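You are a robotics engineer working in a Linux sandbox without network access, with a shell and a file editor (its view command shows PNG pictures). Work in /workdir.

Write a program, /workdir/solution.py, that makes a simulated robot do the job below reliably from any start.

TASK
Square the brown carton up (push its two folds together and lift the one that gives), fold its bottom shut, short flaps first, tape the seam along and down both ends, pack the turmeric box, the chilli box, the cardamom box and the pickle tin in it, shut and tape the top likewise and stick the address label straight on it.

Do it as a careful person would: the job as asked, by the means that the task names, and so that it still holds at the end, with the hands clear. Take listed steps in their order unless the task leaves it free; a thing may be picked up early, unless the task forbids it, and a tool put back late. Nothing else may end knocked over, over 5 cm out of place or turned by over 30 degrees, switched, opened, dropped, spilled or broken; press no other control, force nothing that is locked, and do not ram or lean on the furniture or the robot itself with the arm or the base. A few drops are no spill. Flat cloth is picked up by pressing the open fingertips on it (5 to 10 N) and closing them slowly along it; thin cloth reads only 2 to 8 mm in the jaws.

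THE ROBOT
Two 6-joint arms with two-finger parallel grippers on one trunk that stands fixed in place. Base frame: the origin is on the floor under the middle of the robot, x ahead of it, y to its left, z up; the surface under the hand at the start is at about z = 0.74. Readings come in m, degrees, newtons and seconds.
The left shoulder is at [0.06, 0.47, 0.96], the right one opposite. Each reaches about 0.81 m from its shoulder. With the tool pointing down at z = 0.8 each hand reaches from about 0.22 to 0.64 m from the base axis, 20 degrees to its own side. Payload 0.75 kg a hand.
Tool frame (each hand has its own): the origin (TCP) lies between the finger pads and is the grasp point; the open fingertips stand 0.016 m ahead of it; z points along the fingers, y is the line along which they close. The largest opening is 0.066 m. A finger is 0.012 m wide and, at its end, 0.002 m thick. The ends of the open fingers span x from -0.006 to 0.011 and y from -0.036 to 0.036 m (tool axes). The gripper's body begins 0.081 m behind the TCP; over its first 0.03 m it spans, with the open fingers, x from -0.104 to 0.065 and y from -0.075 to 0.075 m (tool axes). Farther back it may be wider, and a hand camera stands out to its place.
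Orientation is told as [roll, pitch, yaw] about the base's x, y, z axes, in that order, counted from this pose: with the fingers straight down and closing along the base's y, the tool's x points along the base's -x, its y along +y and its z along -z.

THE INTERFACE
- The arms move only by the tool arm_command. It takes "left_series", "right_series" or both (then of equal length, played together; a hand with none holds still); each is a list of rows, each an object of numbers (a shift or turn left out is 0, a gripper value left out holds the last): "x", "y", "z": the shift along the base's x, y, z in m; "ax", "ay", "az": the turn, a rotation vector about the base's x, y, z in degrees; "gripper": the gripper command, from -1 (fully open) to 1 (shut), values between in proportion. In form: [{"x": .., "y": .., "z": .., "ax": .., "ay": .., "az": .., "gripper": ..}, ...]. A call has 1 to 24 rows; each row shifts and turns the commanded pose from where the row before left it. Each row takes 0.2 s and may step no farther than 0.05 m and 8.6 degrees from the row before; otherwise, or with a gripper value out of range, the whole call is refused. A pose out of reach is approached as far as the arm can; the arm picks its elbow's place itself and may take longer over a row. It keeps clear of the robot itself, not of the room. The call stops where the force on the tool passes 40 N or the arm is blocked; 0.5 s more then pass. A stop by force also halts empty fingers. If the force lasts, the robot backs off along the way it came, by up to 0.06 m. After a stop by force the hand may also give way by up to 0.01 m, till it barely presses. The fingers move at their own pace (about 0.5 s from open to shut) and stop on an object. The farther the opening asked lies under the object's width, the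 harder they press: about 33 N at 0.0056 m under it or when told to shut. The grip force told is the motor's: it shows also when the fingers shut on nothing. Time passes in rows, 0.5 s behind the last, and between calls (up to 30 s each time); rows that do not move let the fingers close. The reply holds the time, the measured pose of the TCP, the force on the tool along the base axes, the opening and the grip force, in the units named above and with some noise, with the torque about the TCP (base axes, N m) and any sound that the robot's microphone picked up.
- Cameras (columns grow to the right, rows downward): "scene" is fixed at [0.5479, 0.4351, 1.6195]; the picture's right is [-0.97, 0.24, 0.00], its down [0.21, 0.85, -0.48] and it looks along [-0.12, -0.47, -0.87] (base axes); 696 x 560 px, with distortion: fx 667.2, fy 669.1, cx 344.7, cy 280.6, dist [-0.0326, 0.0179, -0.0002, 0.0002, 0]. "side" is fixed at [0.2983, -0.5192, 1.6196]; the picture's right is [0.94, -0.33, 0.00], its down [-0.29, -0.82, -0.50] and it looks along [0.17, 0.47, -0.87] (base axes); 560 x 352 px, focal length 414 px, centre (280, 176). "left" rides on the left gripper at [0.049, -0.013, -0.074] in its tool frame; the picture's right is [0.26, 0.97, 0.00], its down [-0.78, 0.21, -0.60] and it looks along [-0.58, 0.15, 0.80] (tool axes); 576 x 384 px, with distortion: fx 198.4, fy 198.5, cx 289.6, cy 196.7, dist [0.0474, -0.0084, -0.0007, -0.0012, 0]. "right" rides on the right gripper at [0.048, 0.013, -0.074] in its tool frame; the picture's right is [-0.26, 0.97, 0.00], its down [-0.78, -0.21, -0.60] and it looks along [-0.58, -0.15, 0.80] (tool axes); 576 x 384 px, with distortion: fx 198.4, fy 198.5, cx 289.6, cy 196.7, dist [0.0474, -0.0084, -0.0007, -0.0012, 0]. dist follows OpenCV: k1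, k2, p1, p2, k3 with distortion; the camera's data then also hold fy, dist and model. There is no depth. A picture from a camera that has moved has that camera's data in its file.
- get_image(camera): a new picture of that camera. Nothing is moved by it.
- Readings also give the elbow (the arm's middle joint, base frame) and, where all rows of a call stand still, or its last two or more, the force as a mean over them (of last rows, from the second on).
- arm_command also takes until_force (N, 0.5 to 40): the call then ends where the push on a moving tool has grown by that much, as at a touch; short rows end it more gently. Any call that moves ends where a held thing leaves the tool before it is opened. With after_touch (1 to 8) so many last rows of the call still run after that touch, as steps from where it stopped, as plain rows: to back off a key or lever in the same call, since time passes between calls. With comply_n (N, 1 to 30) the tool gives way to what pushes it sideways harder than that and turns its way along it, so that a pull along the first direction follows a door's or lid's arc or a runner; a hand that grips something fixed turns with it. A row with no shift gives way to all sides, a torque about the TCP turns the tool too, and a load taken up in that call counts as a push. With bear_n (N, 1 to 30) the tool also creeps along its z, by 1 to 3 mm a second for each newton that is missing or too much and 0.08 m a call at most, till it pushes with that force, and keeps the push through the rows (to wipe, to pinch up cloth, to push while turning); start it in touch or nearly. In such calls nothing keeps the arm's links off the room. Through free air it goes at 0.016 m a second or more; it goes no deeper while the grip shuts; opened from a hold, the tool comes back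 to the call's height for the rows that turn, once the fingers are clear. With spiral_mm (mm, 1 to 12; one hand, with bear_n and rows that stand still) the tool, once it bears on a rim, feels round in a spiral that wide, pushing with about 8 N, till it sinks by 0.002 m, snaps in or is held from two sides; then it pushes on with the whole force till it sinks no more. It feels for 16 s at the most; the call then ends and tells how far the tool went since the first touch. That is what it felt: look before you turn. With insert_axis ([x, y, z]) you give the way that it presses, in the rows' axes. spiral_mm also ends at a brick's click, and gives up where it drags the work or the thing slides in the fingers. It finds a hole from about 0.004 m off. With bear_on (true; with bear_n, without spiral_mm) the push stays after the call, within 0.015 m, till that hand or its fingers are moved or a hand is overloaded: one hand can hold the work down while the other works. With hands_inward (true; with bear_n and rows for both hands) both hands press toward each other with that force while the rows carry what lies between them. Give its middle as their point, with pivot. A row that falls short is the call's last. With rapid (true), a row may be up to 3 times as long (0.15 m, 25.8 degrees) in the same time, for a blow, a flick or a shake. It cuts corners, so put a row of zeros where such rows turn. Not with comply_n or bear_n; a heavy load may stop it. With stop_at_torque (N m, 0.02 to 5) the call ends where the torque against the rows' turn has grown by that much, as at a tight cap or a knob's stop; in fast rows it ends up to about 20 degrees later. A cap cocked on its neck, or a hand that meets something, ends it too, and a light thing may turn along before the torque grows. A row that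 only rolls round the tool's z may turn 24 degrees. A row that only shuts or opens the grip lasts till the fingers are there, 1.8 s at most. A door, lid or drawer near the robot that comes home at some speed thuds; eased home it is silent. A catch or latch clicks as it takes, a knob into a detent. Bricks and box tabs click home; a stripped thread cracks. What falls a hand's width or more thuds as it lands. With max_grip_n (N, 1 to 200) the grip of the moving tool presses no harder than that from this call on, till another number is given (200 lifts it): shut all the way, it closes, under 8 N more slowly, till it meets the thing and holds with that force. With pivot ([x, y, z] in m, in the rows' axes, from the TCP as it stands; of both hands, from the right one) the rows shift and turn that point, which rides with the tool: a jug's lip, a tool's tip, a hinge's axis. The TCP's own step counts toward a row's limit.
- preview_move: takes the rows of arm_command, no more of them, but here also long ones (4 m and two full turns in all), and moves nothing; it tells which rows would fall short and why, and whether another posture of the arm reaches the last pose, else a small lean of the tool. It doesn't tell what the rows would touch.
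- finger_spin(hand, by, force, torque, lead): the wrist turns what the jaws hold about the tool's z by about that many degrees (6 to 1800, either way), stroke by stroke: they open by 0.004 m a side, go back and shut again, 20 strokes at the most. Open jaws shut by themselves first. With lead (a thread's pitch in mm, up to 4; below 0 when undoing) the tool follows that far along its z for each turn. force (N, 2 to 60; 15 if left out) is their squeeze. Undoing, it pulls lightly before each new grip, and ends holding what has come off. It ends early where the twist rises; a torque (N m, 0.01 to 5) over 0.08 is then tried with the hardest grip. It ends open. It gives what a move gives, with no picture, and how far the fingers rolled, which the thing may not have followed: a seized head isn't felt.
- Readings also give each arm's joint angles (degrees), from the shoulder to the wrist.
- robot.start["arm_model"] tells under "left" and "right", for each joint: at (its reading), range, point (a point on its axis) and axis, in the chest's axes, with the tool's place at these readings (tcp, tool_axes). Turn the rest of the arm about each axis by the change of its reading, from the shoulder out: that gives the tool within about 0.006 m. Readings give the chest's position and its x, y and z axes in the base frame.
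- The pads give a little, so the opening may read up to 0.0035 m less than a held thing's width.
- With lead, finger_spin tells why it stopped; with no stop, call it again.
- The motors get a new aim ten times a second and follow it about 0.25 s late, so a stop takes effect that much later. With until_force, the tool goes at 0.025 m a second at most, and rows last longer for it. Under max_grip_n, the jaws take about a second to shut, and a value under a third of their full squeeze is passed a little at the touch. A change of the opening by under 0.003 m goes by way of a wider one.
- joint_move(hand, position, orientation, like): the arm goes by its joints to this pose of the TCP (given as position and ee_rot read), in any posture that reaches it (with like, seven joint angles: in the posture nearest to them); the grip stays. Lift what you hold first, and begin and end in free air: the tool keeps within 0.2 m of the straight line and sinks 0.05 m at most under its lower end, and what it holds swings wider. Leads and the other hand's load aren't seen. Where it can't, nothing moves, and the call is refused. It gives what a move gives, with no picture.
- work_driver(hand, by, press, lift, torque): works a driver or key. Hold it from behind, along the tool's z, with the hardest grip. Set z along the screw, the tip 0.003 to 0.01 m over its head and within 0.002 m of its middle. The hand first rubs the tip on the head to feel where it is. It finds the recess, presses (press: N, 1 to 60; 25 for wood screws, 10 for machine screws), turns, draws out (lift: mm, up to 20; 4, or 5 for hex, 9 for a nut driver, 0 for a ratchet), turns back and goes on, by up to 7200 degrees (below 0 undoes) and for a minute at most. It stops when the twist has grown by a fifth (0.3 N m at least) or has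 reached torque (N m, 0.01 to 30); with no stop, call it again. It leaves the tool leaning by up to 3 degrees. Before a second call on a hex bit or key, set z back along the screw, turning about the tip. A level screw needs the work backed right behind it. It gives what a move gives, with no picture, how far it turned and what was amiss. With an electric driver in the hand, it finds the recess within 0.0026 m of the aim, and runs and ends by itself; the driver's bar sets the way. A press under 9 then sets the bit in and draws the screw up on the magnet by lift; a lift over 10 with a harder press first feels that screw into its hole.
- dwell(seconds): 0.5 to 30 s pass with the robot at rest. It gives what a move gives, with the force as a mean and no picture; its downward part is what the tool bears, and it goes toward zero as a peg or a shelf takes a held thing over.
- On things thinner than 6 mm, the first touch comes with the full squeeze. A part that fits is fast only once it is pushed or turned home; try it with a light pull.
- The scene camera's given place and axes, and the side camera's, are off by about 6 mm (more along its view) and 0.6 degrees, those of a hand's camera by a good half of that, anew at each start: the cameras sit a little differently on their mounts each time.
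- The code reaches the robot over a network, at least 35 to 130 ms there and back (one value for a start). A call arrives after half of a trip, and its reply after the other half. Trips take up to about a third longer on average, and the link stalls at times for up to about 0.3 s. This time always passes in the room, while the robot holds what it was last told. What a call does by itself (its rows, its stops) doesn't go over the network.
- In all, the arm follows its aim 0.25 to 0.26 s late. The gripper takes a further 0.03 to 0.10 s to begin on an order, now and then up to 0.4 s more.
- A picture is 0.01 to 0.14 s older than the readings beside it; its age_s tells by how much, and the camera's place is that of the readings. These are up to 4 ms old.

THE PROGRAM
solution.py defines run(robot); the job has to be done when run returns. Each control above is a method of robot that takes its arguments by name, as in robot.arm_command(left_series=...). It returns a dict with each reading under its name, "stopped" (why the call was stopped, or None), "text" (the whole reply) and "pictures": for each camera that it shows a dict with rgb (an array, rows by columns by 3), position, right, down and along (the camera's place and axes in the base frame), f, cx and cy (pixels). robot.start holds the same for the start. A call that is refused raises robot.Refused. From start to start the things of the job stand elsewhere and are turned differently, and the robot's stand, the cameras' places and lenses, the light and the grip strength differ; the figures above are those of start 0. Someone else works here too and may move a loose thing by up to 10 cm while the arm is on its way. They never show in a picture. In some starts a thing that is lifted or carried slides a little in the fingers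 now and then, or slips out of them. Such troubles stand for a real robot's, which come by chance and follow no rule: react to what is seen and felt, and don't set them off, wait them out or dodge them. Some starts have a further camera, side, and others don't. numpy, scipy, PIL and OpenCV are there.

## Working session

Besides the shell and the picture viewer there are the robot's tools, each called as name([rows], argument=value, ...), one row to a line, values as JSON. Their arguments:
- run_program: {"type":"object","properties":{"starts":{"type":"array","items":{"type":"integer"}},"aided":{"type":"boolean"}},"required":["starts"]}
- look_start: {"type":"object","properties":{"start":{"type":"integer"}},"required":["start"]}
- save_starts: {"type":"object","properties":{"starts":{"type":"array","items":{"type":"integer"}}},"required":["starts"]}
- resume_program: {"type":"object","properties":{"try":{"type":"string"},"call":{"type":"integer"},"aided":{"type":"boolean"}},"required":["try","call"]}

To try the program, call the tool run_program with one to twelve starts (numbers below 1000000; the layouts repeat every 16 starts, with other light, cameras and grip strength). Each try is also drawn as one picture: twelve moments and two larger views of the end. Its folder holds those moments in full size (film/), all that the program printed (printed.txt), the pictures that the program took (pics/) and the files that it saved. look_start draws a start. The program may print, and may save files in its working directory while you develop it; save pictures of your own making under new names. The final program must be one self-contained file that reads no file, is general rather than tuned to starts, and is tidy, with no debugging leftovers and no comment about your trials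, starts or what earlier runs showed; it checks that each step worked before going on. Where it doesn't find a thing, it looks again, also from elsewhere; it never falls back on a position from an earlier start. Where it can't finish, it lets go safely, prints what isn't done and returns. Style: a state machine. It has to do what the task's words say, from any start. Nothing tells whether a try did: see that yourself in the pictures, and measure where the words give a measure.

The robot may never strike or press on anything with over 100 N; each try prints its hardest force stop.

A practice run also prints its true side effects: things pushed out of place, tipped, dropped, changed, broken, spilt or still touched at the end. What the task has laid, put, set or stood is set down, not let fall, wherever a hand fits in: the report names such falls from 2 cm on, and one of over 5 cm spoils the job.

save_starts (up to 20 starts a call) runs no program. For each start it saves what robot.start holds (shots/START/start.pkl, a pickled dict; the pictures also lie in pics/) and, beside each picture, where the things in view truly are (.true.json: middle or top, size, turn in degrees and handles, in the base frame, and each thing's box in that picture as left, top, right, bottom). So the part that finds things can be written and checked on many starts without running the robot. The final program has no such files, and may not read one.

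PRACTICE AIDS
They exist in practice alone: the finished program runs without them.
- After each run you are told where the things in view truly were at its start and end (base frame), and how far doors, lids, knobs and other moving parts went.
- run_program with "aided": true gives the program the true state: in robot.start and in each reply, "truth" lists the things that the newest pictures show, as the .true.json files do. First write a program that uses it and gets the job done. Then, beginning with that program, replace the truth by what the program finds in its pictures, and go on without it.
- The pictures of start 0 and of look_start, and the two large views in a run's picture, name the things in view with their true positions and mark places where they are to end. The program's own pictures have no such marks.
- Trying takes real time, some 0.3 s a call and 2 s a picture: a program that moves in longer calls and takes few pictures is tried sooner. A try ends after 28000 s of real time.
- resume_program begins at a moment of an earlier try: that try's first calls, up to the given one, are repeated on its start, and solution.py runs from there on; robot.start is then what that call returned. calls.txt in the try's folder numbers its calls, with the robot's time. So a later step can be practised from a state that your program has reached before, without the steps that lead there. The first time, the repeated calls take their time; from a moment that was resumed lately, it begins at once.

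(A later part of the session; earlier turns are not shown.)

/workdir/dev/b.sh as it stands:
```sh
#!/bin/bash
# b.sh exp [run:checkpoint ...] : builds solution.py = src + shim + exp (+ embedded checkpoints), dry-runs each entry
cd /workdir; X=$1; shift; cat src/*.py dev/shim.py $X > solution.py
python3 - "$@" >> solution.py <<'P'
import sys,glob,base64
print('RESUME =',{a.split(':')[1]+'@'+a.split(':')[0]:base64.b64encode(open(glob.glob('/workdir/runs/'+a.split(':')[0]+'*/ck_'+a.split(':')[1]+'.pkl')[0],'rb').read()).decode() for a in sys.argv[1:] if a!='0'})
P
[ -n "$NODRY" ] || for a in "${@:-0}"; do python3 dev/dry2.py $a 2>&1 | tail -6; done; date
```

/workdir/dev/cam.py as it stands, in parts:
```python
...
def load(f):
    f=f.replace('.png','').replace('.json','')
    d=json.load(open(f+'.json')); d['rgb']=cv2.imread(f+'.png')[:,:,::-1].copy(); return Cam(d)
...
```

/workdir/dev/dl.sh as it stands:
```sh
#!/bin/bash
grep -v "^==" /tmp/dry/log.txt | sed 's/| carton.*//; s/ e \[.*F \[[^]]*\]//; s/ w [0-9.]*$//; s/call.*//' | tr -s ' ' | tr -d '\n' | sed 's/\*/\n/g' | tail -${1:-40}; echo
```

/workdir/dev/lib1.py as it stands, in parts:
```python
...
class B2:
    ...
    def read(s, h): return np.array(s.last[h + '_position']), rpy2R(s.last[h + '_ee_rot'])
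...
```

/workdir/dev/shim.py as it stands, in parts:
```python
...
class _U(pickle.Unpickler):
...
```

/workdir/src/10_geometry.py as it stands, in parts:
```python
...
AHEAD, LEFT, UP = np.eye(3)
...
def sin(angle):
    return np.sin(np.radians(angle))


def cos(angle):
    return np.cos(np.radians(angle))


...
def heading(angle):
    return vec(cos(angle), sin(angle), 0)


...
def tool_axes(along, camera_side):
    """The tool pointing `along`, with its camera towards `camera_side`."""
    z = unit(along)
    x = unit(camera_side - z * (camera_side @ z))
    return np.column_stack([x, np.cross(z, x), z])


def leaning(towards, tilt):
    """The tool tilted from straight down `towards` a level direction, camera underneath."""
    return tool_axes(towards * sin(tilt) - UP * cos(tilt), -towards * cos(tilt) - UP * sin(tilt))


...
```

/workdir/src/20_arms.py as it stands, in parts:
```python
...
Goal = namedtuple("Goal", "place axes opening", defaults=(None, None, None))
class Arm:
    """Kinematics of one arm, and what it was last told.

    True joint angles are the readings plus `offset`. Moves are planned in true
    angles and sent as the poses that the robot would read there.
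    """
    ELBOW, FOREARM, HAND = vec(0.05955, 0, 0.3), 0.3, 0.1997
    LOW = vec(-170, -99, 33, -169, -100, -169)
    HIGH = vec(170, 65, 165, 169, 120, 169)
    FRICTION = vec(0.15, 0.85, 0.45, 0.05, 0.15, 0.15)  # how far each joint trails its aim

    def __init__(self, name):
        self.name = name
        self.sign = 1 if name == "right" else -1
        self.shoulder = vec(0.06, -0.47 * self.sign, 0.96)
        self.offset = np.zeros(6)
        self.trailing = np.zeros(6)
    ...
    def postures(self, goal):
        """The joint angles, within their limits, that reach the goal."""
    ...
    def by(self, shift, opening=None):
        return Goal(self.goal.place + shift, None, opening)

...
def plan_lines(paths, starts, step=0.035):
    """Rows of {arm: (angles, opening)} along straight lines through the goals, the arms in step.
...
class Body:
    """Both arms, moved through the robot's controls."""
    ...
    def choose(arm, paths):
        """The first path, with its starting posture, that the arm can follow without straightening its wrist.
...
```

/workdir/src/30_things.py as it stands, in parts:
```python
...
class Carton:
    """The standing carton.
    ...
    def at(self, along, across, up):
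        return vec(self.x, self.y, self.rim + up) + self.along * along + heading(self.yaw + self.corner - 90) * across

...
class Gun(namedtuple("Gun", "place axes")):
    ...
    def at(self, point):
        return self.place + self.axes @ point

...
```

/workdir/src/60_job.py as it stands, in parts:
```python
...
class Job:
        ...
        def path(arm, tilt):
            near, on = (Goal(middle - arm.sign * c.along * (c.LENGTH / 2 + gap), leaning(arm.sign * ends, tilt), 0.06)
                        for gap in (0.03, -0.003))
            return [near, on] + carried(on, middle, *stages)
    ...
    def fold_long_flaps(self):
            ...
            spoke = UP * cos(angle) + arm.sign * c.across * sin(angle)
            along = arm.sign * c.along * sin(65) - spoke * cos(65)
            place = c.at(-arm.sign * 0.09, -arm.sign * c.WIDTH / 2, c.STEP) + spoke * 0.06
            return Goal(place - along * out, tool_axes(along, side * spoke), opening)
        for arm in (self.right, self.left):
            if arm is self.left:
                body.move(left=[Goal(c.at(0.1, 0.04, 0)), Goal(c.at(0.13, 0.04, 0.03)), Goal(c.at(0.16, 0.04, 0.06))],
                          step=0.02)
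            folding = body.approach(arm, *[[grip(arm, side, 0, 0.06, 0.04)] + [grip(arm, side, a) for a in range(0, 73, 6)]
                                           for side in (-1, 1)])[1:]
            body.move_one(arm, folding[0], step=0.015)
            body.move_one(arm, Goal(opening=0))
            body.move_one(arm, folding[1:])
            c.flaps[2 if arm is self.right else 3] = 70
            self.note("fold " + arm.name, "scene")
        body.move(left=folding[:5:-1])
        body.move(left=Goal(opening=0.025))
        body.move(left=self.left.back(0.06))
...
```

```bash
cd /workdir; cat > dev/S.py <<'E'
import os,sys,types,glob
os.makedirs('/tmp/dry',exist_ok=True); _c=os.getcwd(); os.chdir('/tmp/dry')
for _f in sorted(glob.glob('/workdir/src/*.py'))+['/workdir/dev/shim.py']: exec(compile(open(_f).read(),_f,'exec'),globals())
os.chdir(_c)
E
python3 - <<'P'
import sys; sys.path.insert(0,'dev')
from S import *
c=Carton(.42,-.17,30,.74); arm=Arm('right')
def grip(arm, side, angle, out=0.0, opening=None):
    spoke = UP * cos(angle) + arm.sign * c.across * sin(angle)
    along = arm.sign * c.along * sin(65) - spoke * cos(65)
    place = c.at(-arm.sign * 0.09, -arm.sign * c.WIDTH / 2, c.STEP) + spoke * 0.06
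    return Goal(place - along * out, tool_axes(along, side*spoke), opening)
for side in (-1,1):
  for a,o in ((0,.06),(0,0),(36,0),(72,0)): print(side,a,[q.round() for q in arm.postures(grip(arm,side,a,o))])
P
grep -n "def grip" -A8 src/60_job.py
```

```text
-1 0 [array([  -5.,   24.,   87.,   52.,  110., -125.])]
-1 0 [array([   1.,   21.,   97.,   54.,  101., -128.])]
-1 36 [array([  6.,  37.,  74.,  54., 115., -89.])]
-1 72 []
1 0 [array([ -5.,  24.,  87.,  52., 109.,  54.])]
1 0 [array([  1.,  21.,  97.,  54., 101.,  52.])]
1 36 [array([  6.,  37.,  75.,  53., 115.,  91.])]
1 72 []
64:        def grip(arm, side, angle, out=0.0, opening=None):
65-            """The right hand takes the near flap by its right end, the left the far flap by its left end."""
66-            spoke = UP * cos(angle) + arm.sign * c.across * sin(angle)
67-            along = arm.sign * c.along * sin(65) - spoke * cos(65)
68-            place = c.at(-arm.sign * 0.09, -arm.sign * c.WIDTH / 2, c.STEP) + spoke * 0.06
69-            return Goal(place - along * out, tool_axes(along, side * spoke), opening)
70-        for arm in (self.right, self.left):
71-            if arm is self.left:
72-                body.move(left=[Goal(c.at(0.1, 0.04, 0)), Goal(c.at(0.13, 0.04, 0.03)), Goal(c.at(0.16, 0.04, 0.06))],
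```

```bash
cd /workdir; python3 - <<'P'
s=open('src/60_job.py').read()
s=s.replace("def grip(arm, side, angle,","def grip(arm, side, slant, angle,").replace("sin(65) - spoke * cos(65)","sin(slant) - spoke * cos(slant)")
s=s.replace('''[[grip(arm, side, 0, 0.06, 0.04)] + [grip(arm, side, a) for a in range(0, 73, 6)]
                                           for side in (-1, 1)])[1:]''','''[
                [grip(arm, side, slant, 0, 0.06, 0.04)] + [grip(arm, side, slant, a) for a in range(0, 73, 6)]
                for slant in (85, 95) for side in (-1, 1)])[1:]''')
open('src/60_job.py','w').write(s)
P
dev/b.sh dev/x1.py; dev/dl.sh 22
```

```text
  File "/workdir/solution.py", line 578, in fold_long_flaps
    body.move(right=self.right.by(-c.along * 0.06), step=0.012)
    ~~~~~~~~~^^^^^^^^^^^^^^^^^^^^^^^^^^^^^^^^^^^^^^^^^^^^^^^^^^
  File "/workdir/solution.py", line 318, in move
    raise Trouble("a move leads out of reach")
solution.Trouble: a move leads out of reach
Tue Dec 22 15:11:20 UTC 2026

 30  l [0.428 0.044 0.727] q [ 36 49 86 63 38 -99] r [ 0.427 -0.336 0.821] q [ 0 23 114 49 59 -125]
 sq  l [ 0.429 -0.036 0.927] q [ 36 42 87 113 61 -131] r [ 0.428 -0.196 0.891] q [ 10 35 112 90 84 -145]
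 down  l [ 0.387 -0.074 0.872] q [ 41 54 81 120 69 -50] r [ 0.464 -0.222 0.874] q [ 5 47 98 86 93 -52]
 see  l [0.359 0.018 0.884] q [ 34 44 104 118 79 -61] r [ 0.498 -0.314 0.875] q [ -6 51 88 77 101 -46]
 see  l [ 0.342 -0.039 0.887] q [ 59 33 114 3 -44 2] r [ 0.492 -0.301 0.879] q [ 1 49 67 49 104 -123]
 short  l [ 0.386 -0.109 0.881] q [59 43 62 1 39 3] r [ 0.45 -0.229 0.902] q [ 13 33 82 43 88 -117]
 pinch  l [ 0.409 -0.068 0.873] q [54 39 72 6 34 -4] r [ 0.491 -0.267 0.893] q [25 18 95 -1 53 -2]
 fold right  l [ 0.409 -0.068 0.873] q [54 39 72 6 34 -4] r [ 0.44 -0.261 0.948] q [ 4 46 77 65 117 125]
 fold left  l [ 0.399 -0.075 0.922] q [ 58 38 99 10 -42 -75] r [ 0.44 -0.261 0.948] q [ 4 46 77 65 117 125]
 creased  l [ 0.388 -0.012 0.974] q [ 54 22 114 1 -39 -33] r [ 0.44 -0.261 0.948] q [ 4 46 77 65 117 125]
 straddle  l [ 0.379 -0.097 0.937] q [59 35 67 1 38 3] r [ 0.44 -0.261 0.948] q [ 4 46 77 65 117 125]
```

```bash
cd /workdir; sed -i 's/for slant in (85, 95)/for slant in (95, 105)/' src/60_job.py; sed -i 's/165, 169, 120, 169/165, 169, 121, 169/' src/20_arms.py; dev/b.sh dev/x1.py; dev/dl.sh 19
```

```text
        ^^^^^^^^^^^^^^^^^^^^^^^^^^^^^^^^^^^^^^^^^^^^^^^^^^^^^^^^^^^^^^^^^^^^^^^^^^^^^^^^^^^^^^^^^^^^^^
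        for slant in (95, 105) for side in (-1, 1)])[1:]
        ^^^^^^^^^^^^^^^^^^^^^^^^^^^^^^^^^^^^^^^^^^^^
  File "/workdir/solution.py", line 409, in approach
    raise Trouble("the %s arm does not reach" % arm.name)
solution.Trouble: the right arm does not reach
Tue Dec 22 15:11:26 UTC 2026

 30  l [0.428 0.044 0.727] q [ 36 49 86 63 38 -99] r [ 0.427 -0.336 0.821] q [ 0 23 114 49 59 -125]
 sq  l [ 0.429 -0.036 0.927] q [ 36 42 87 113 61 -131] r [ 0.428 -0.196 0.891] q [ 10 35 112 90 84 -145]
 down  l [ 0.387 -0.074 0.872] q [ 41 54 81 120 69 -50] r [ 0.464 -0.222 0.874] q [ 5 47 98 86 93 -52]
 see  l [0.359 0.018 0.884] q [ 34 44 104 118 79 -61] r [ 0.498 -0.314 0.875] q [ -6 51 88 77 101 -46]
 see  l [ 0.342 -0.039 0.887] q [ 59 33 114 3 -44 2] r [ 0.492 -0.301 0.879] q [ 1 49 67 49 104 -123]
 short  l [ 0.386 -0.109 0.881] q [59 43 62 1 39 3] r [ 0.45 -0.229 0.902] q [ 13 33 82 43 88 -117]
 pinch  l [ 0.409 -0.068 0.873] q [54 39 72 6 34 -4] r [ 0.491 -0.267 0.893] q [25 18 95 -1 53 -2]
```

```bash
cd /workdir; python3 - <<'P'
import sys; sys.path.insert(0,'dev')
from S import *
c=Carton(.42,-.17,30,.74); arm=Arm('right'); arm.HIGH=arm.HIGH+30; arm.LOW=arm.LOW-30
def grip(arm, side, sl,angle, out=0.0, opening=None):
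    spoke = UP * cos(angle) + arm.sign * c.across * sin(angle)
    along = arm.sign * c.along * sin(sl) - spoke * cos(sl)
    place = c.at(-arm.sign * 0.09, -arm.sign * c.WIDTH / 2, c.STEP) + spoke * 0.06
    return Goal(place - along * out, tool_axes(along, side*spoke), opening)
for sl in (85,95,105):
  for a,o in ((0,.06),(0,0),(36,0),(72,0),(72,.06)): print(sl,a,[q.round() for q in arm.postures(grip(arm,1,sl,a,o))][0])
P
```

```text
85 0 [ -7.  35.  88.  63. 117.  49.]
85 0 [ -1.  30.  98.  66. 110.  46.]
85 36 [  2.  38.  87.  68. 112.  86.]
85 72 [  3.  46.  80.  69. 114. 122.]
85 72 [ -2.  52.  67.  68. 121. 126.]
95 0 [ -7.  40.  89.  68. 121.  46.]
95 0 [ -1.  35.  99.  71. 116.  44.]
95 36 [  1.  38.  93.  75. 112.  82.]
95 72 [  1.  43.  90.  75. 109. 118.]
95 72 [ -5.  47.  81.  72. 114. 121.]
105 0 [ -6.  45.  90.  74. 126.  44.]
105 0 [ -0.  39. 100.  77. 121.  42.]
105 36 [ -0.  39.  99.  82. 113.  79.]
105 72 [ -0.  40.  99.  81. 104. 113.]
105 72 [ -7.  43.  93.  76. 109. 115.]
```

```bash
cd /workdir; python3 - <<'P'
s=open('src/60_job.py').read()
a=s.index("        def grip(arm, side"); e=s.index("        for arm in (self.right, self.left):")
s=s[:a]+'''        def grip(arm, side, angle, out=0.06, opening=None):
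            """The right hand takes the near flap by its right end, the left the far flap by its left end."""
            spoke = UP * cos(angle) + arm.sign * c.across * sin(angle)
            return Goal(c.at(-arm.sign * 0.088, -arm.sign * c.WIDTH / 2, c.STEP) + spoke * out,
                        tool_axes(arm.sign * c.along, side * spoke), opening)
'''+s[e:]
a=s.index("*[\n                [grip"); e=s.index("[1:]\n",a)
s=s[:a]+'''*[[grip(arm, side, 0, 0.12, 0.04)]
                                           + [grip(arm, side, a) for a in range(0, 73, 6)] for side in (-1, 1)])'''+s[e:]
s=s.replace("self.right.by(-c.along * 0.06)","self.right.by(-c.along * 0.045)")
open('src/60_job.py','w').write(s)
P
dev/b.sh dev/x1.py; dev/dl.sh 19
```

```text
  File "/workdir/solution.py", line 701, in tape
    b.approach(j.right,A); j.note('pre','side','left','right')
    ~~~~~~~~~~^^^^^^^^^^^
  File "/workdir/solution.py", line 409, in approach
    raise Trouble("the %s arm does not reach" % arm.name)
solution.Trouble: the right arm does not reach
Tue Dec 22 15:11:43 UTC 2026

 30  l [0.428 0.044 0.727] q [ 36 49 86 63 38 -99] r [ 0.427 -0.336 0.821] q [ 0 23 114 49 59 -125]
 sq  l [ 0.429 -0.036 0.927] q [ 36 42 87 113 61 -131] r [ 0.428 -0.196 0.891] q [ 10 35 112 90 84 -145]
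 down  l [ 0.387 -0.074 0.872] q [ 41 54 81 120 69 -50] r [ 0.464 -0.222 0.874] q [ 5 47 98 86 93 -52]
 see  l [0.359 0.018 0.884] q [ 34 44 104 118 79 -61] r [ 0.498 -0.314 0.875] q [ -6 51 88 77 101 -46]
 see  l [ 0.342 -0.039 0.887] q [ 59 33 114 3 -44 2] r [ 0.492 -0.301 0.879] q [ 1 49 67 49 104 -123]
 short  l [ 0.386 -0.109 0.881] q [59 43 62 1 39 3] r [ 0.45 -0.229 0.902] q [ 13 33 82 43 88 -117]
 pinch  l [ 0.409 -0.068 0.873] q [54 39 72 6 34 -4] r [ 0.491 -0.267 0.893] q [25 18 95 -1 53 -2]
 fold right  l [ 0.409 -0.068 0.873] q [54 39 72 6 34 -4] r [ 0.44 -0.259 0.936] q [ 3 46 82 69 113 -55]
 fold left  l [ 0.401 -0.078 0.92 ] q [ 56 39 99 1 -44 -68] r [ 0.44 -0.259 0.936] q [ 3 46 82 69 113 -55]
 creased  l [ 0.392 -0.013 0.968] q [ 52 26 114 -4 -47 -29] r [ 0.44 -0.259 0.936] q [ 3 46 82 69 113 -55]
 straddle  l [ 0.38 -0.099 0.92 ] q [59 37 66 1 39 3] r [ 0.44 -0.259 0.936] q [ 3 46 82 69 113 -55]
 held  l [ 0.378 -0.099 0.885] q [59 39 69 0 34 4] r [ 0.463 -0.301 0.937] q [ 0 49 75 67 118 -52]
 gun  l [ 0.378 -0.099 0.885] q [59 39 69 0 34 4] r [ 0.417 -0.531 0.926] q [-11 -1 118 3 52 -22]
```

```bash
cd /workdir; cat > /tmp/t.py <<'P'
import sys; sys.path.insert(0,'dev')
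from S import *; import S
n,j,_=S._U(open('/tmp/dry/ck_gun.pkl','rb')).load(); arm=j.right; arm.HIGH=arm.HIGH+30; arm.LOW=arm.LOW-30; R=j.roller
top=.011; e=.131
for up in (False,True):
  j.carton.upright=up
  for a in [(-.165,-.04,-22),(-e,-.04,-22),(-e,0,-22),(-.127,.008,-18),(-.115,top,-12),(-.04,top,0),(.03,top,5),(.115,top,15),(.128,.009,30),(.134,0,42),(.134,-.06,42)]: print(up,a,[q.round() for q in arm.postures(R(*a))][:1])
P
python3 /tmp/t.py
```

```text
False (-0.165, -0.04, -22) [array([ -7.,   8., 100.,  60.,  49., 122.])]
False (-0.131, -0.04, -22) [array([ -2.,   5., 105.,  61.,  45., 123.])]
False (-0.131, 0, -22) [array([ -2.,   3.,  99.,  55.,  49., 132.])]
False (-0.127, 0.008, -18) [array([  1.,  -0.,  99.,  49.,  47., 136.])]
False (-0.115, 0.011, -12) [array([  7.,  -4., 101.,  40.,  41., 142.])]
False (-0.04, 0.011, 0) [array([  31.,   -9.,  104.,   -2.,   33., -177.])]
False (0.03, 0.011, 5) [array([  49.,   -6.,  100.,  -29.,   39., -149.])]
False (0.115, 0.011, 15) [array([  68.,    7.,   86.,  -48.,   56., -133.])]
False (0.128, 0.009, 30) [array([  77.,   19.,   72.,  -57.,   70., -136.])]
False (0.134, 0, 42) [array([  82.,   30.,   63.,  -63.,   79., -141.])]
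False (0.134, -0.06, 42) [array([  82.,   32.,   71.,  -66.,   74., -131.])]
True (-0.165, -0.04, -22) [array([ -7.,  15., 108.,  73.,  43., 103.])]
True (-0.131, -0.04, -22) [array([ -2.,  12., 113.,  76.,  40., 102.])]
True (-0.131, 0, -22) [array([ -2.,   8., 109.,  68.,  42., 113.])]
True (-0.127, 0.008, -18) [array([  1.,   4., 110.,  64.,  38., 116.])]
True (-0.115, 0.011, -12) [array([  7.,  -0., 113.,  57.,  31., 122.])]
True (-0.04, 0.011, 0) [array([  31.,   -6.,  116.,   -4.,   16., -176.])]
True (0.03, 0.011, 5) [array([  49.,   -3.,  113.,  -44.,   26., -131.])]
True (0.115, 0.011, 15) [array([  68.,    9.,   98.,  -57.,   47., -118.])]
True (0.128, 0.009, 30) [array([  77.,   22.,   84.,  -63.,   63., -123.])]
True (0.134, 0, 42) [array([  82.,   33.,   73.,  -67.,   73., -128.])]
True (0.134, -0.06, 42) [array([  82.,   38.,   78.,  -69.,   70., -119.])]
```

```bash
cd /workdir; cat > /tmp/t.py <<'P'
import sys; sys.path.insert(0,'dev')
from S import *; import S
n,j,_=S._U(open('/tmp/dry/ck_gun.pkl','rb')).load(); arm=j.right; R=j.roller
top=.011; e=.131
for X in (.42,.46):
 for psi in (0,10,20,30):
  for Y in (-.11,-.14,-.17,-.2,-.23):
   s=''
   for up in (False,True):
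    j.carton=c=Carton(X,Y,psi,.74,up)
    for f0 in (0,12):
     A=[R(*a) for a in [(-.16,-.04,f0),(-e,-.04,f0),(-e,0,f0),(-.115,top,f0),(.03,top,f0),(.115,top,15),(.134,0,38),(.134,-.06,38)]]
     r=''
     for n in (6,8):
      ch=Body.choose(arm,[A[:n]])
      r+=' %3d'%min(abs(x[arm][0][4]) for x in plan_lines({arm:A[:n]},{arm:ch[1]})) if ch else '   -'
     s+=r+' |'
    q=j.left.postures(Goal(c.at(.07,.062,0),leaning(-heading(c.yaw+58),62))); s+=' L%s  '%(int(q[0][2]) if q else '-')
   print(X,psi,Y,s)
P
python3 /tmp/t.py
```

```text
0.42 0 -0.11    -   - |   -   - | L-     -   - |   -   - | L-  
0.42 0 -0.14    -   - |   -   - | L-    28   - |  43   - | L-  
0.42 0 -0.17   34   - |  48   - | L-    23   - |  40   - | L-  
0.42 0 -0.2   30   - |  44   - | L-    17   - |  35   - | L-  
0.42 0 -0.23   27   - |  40   - | L-    12   - |  31   - | L-  
0.42 10 -0.11    -   - |   -   - | L42    17   - |  34   - | L45  
0.42 10 -0.14   26   - |  39   - | L-    13   - |  30   - | L-  
0.42 10 -0.17   24   - |  35   - | L-     9   - |  26   - | L-  
0.42 10 -0.2    -   - |  31   - | L-     5   5 |  21  21 | L-  
0.42 10 -0.23    -   - |  28  28 | L-     -   - |  16  16 | L-  
0.42 20 -0.11   23   - |  31   - | L66     7   - |  21   - | L68  
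0.42 20 -0.14    -   - |  28   - | L59     -   - |  17  17 | L60  
0.42 20 -0.17    -   - |  25  25 | L49     -   - |  13  13 | L51  
0.42 20 -0.2    -   - |  23  23 | L35     -   - |   9   9 | L-  
0.42 20 -0.23    -   - |  22  22 | L-     -   - |   5   5 | L-  
0.42 30 -0.11    -   - |  23  23 | L82     -   - |  10  10 | L83  
0.42 30 -0.14    -   - |  22  22 | L76     -   - |   7   7 | L77  
0.42 30 -0.17    -   - |   -   - | L68     -   - |   -   - | L70  
0.42 30 -0.2    -   - |   -   - | L60     -   - |   -   - | L61  
0.42 30 -0.23    -   - |   -   - | L49     -   - |   -   - | L51  
0.46 0 -0.11    -   - |   -   - | L-     -   - |   -   - | L-  
0.46 0 -0.14    -   - |   -   - | L-    24   - |  40   - | L-  
0.46 0 -0.17    -   - |   -   - | L-    20   - |  36   - | L-  
0.46 0 -0.2   27   - |  40   - | L-    15   - |  32   - | L-  
0.46 0 -0.23   25   - |  36   - | L-    10   - |  27   - | L-  
0.46 10 -0.11    -   - |   -   - | L-    15   - |  31   - | L-  
0.46 10 -0.14   25   - |  36   - | L-    11   - |  27   - | L-  
0.46 10 -0.17   23   - |  32   - | L-     7   - |  23   - | L-  
0.46 10 -0.2    -   - |  29   - | L-     -   - |  19  19 | L-  
0.46 10 -0.23    -   - |  26  26 | L-     -   - |  14  14 | L-  
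0.46 20 -0.11    -   - |  29   - | L51     7   - |  19   - | L53  
0.46 20 -0.14    -   - |  26   - | L41     -   - |  15   - | L-  
0.46 20 -0.17    -   - |  24   - | L-     -   - |  11  11 | L-  
0.46 20 -0.2    -   - |  22  22 | L-     -   - |   8   8 | L-  
0.46 20 -0.23    -   - |   -   - | L-     -   - |   5   5 | L-  
0.46 30 -0.11    -   - |  24   - | L71     -   - |  10  10 | L72  
0.46 30 -0.14    -   - |   -   - | L64     -   - |   8   8 | L65  
0.46 30 -0.17    -   - |   -   - | L55     -   - |   -   - | L57  
0.46 30 -0.2    -   - |   -   - | L44     -   - |   -   - | L46  
0.46 30 -0.23    -   - |   -   - | L-     -   - |   -   - | L-  
```

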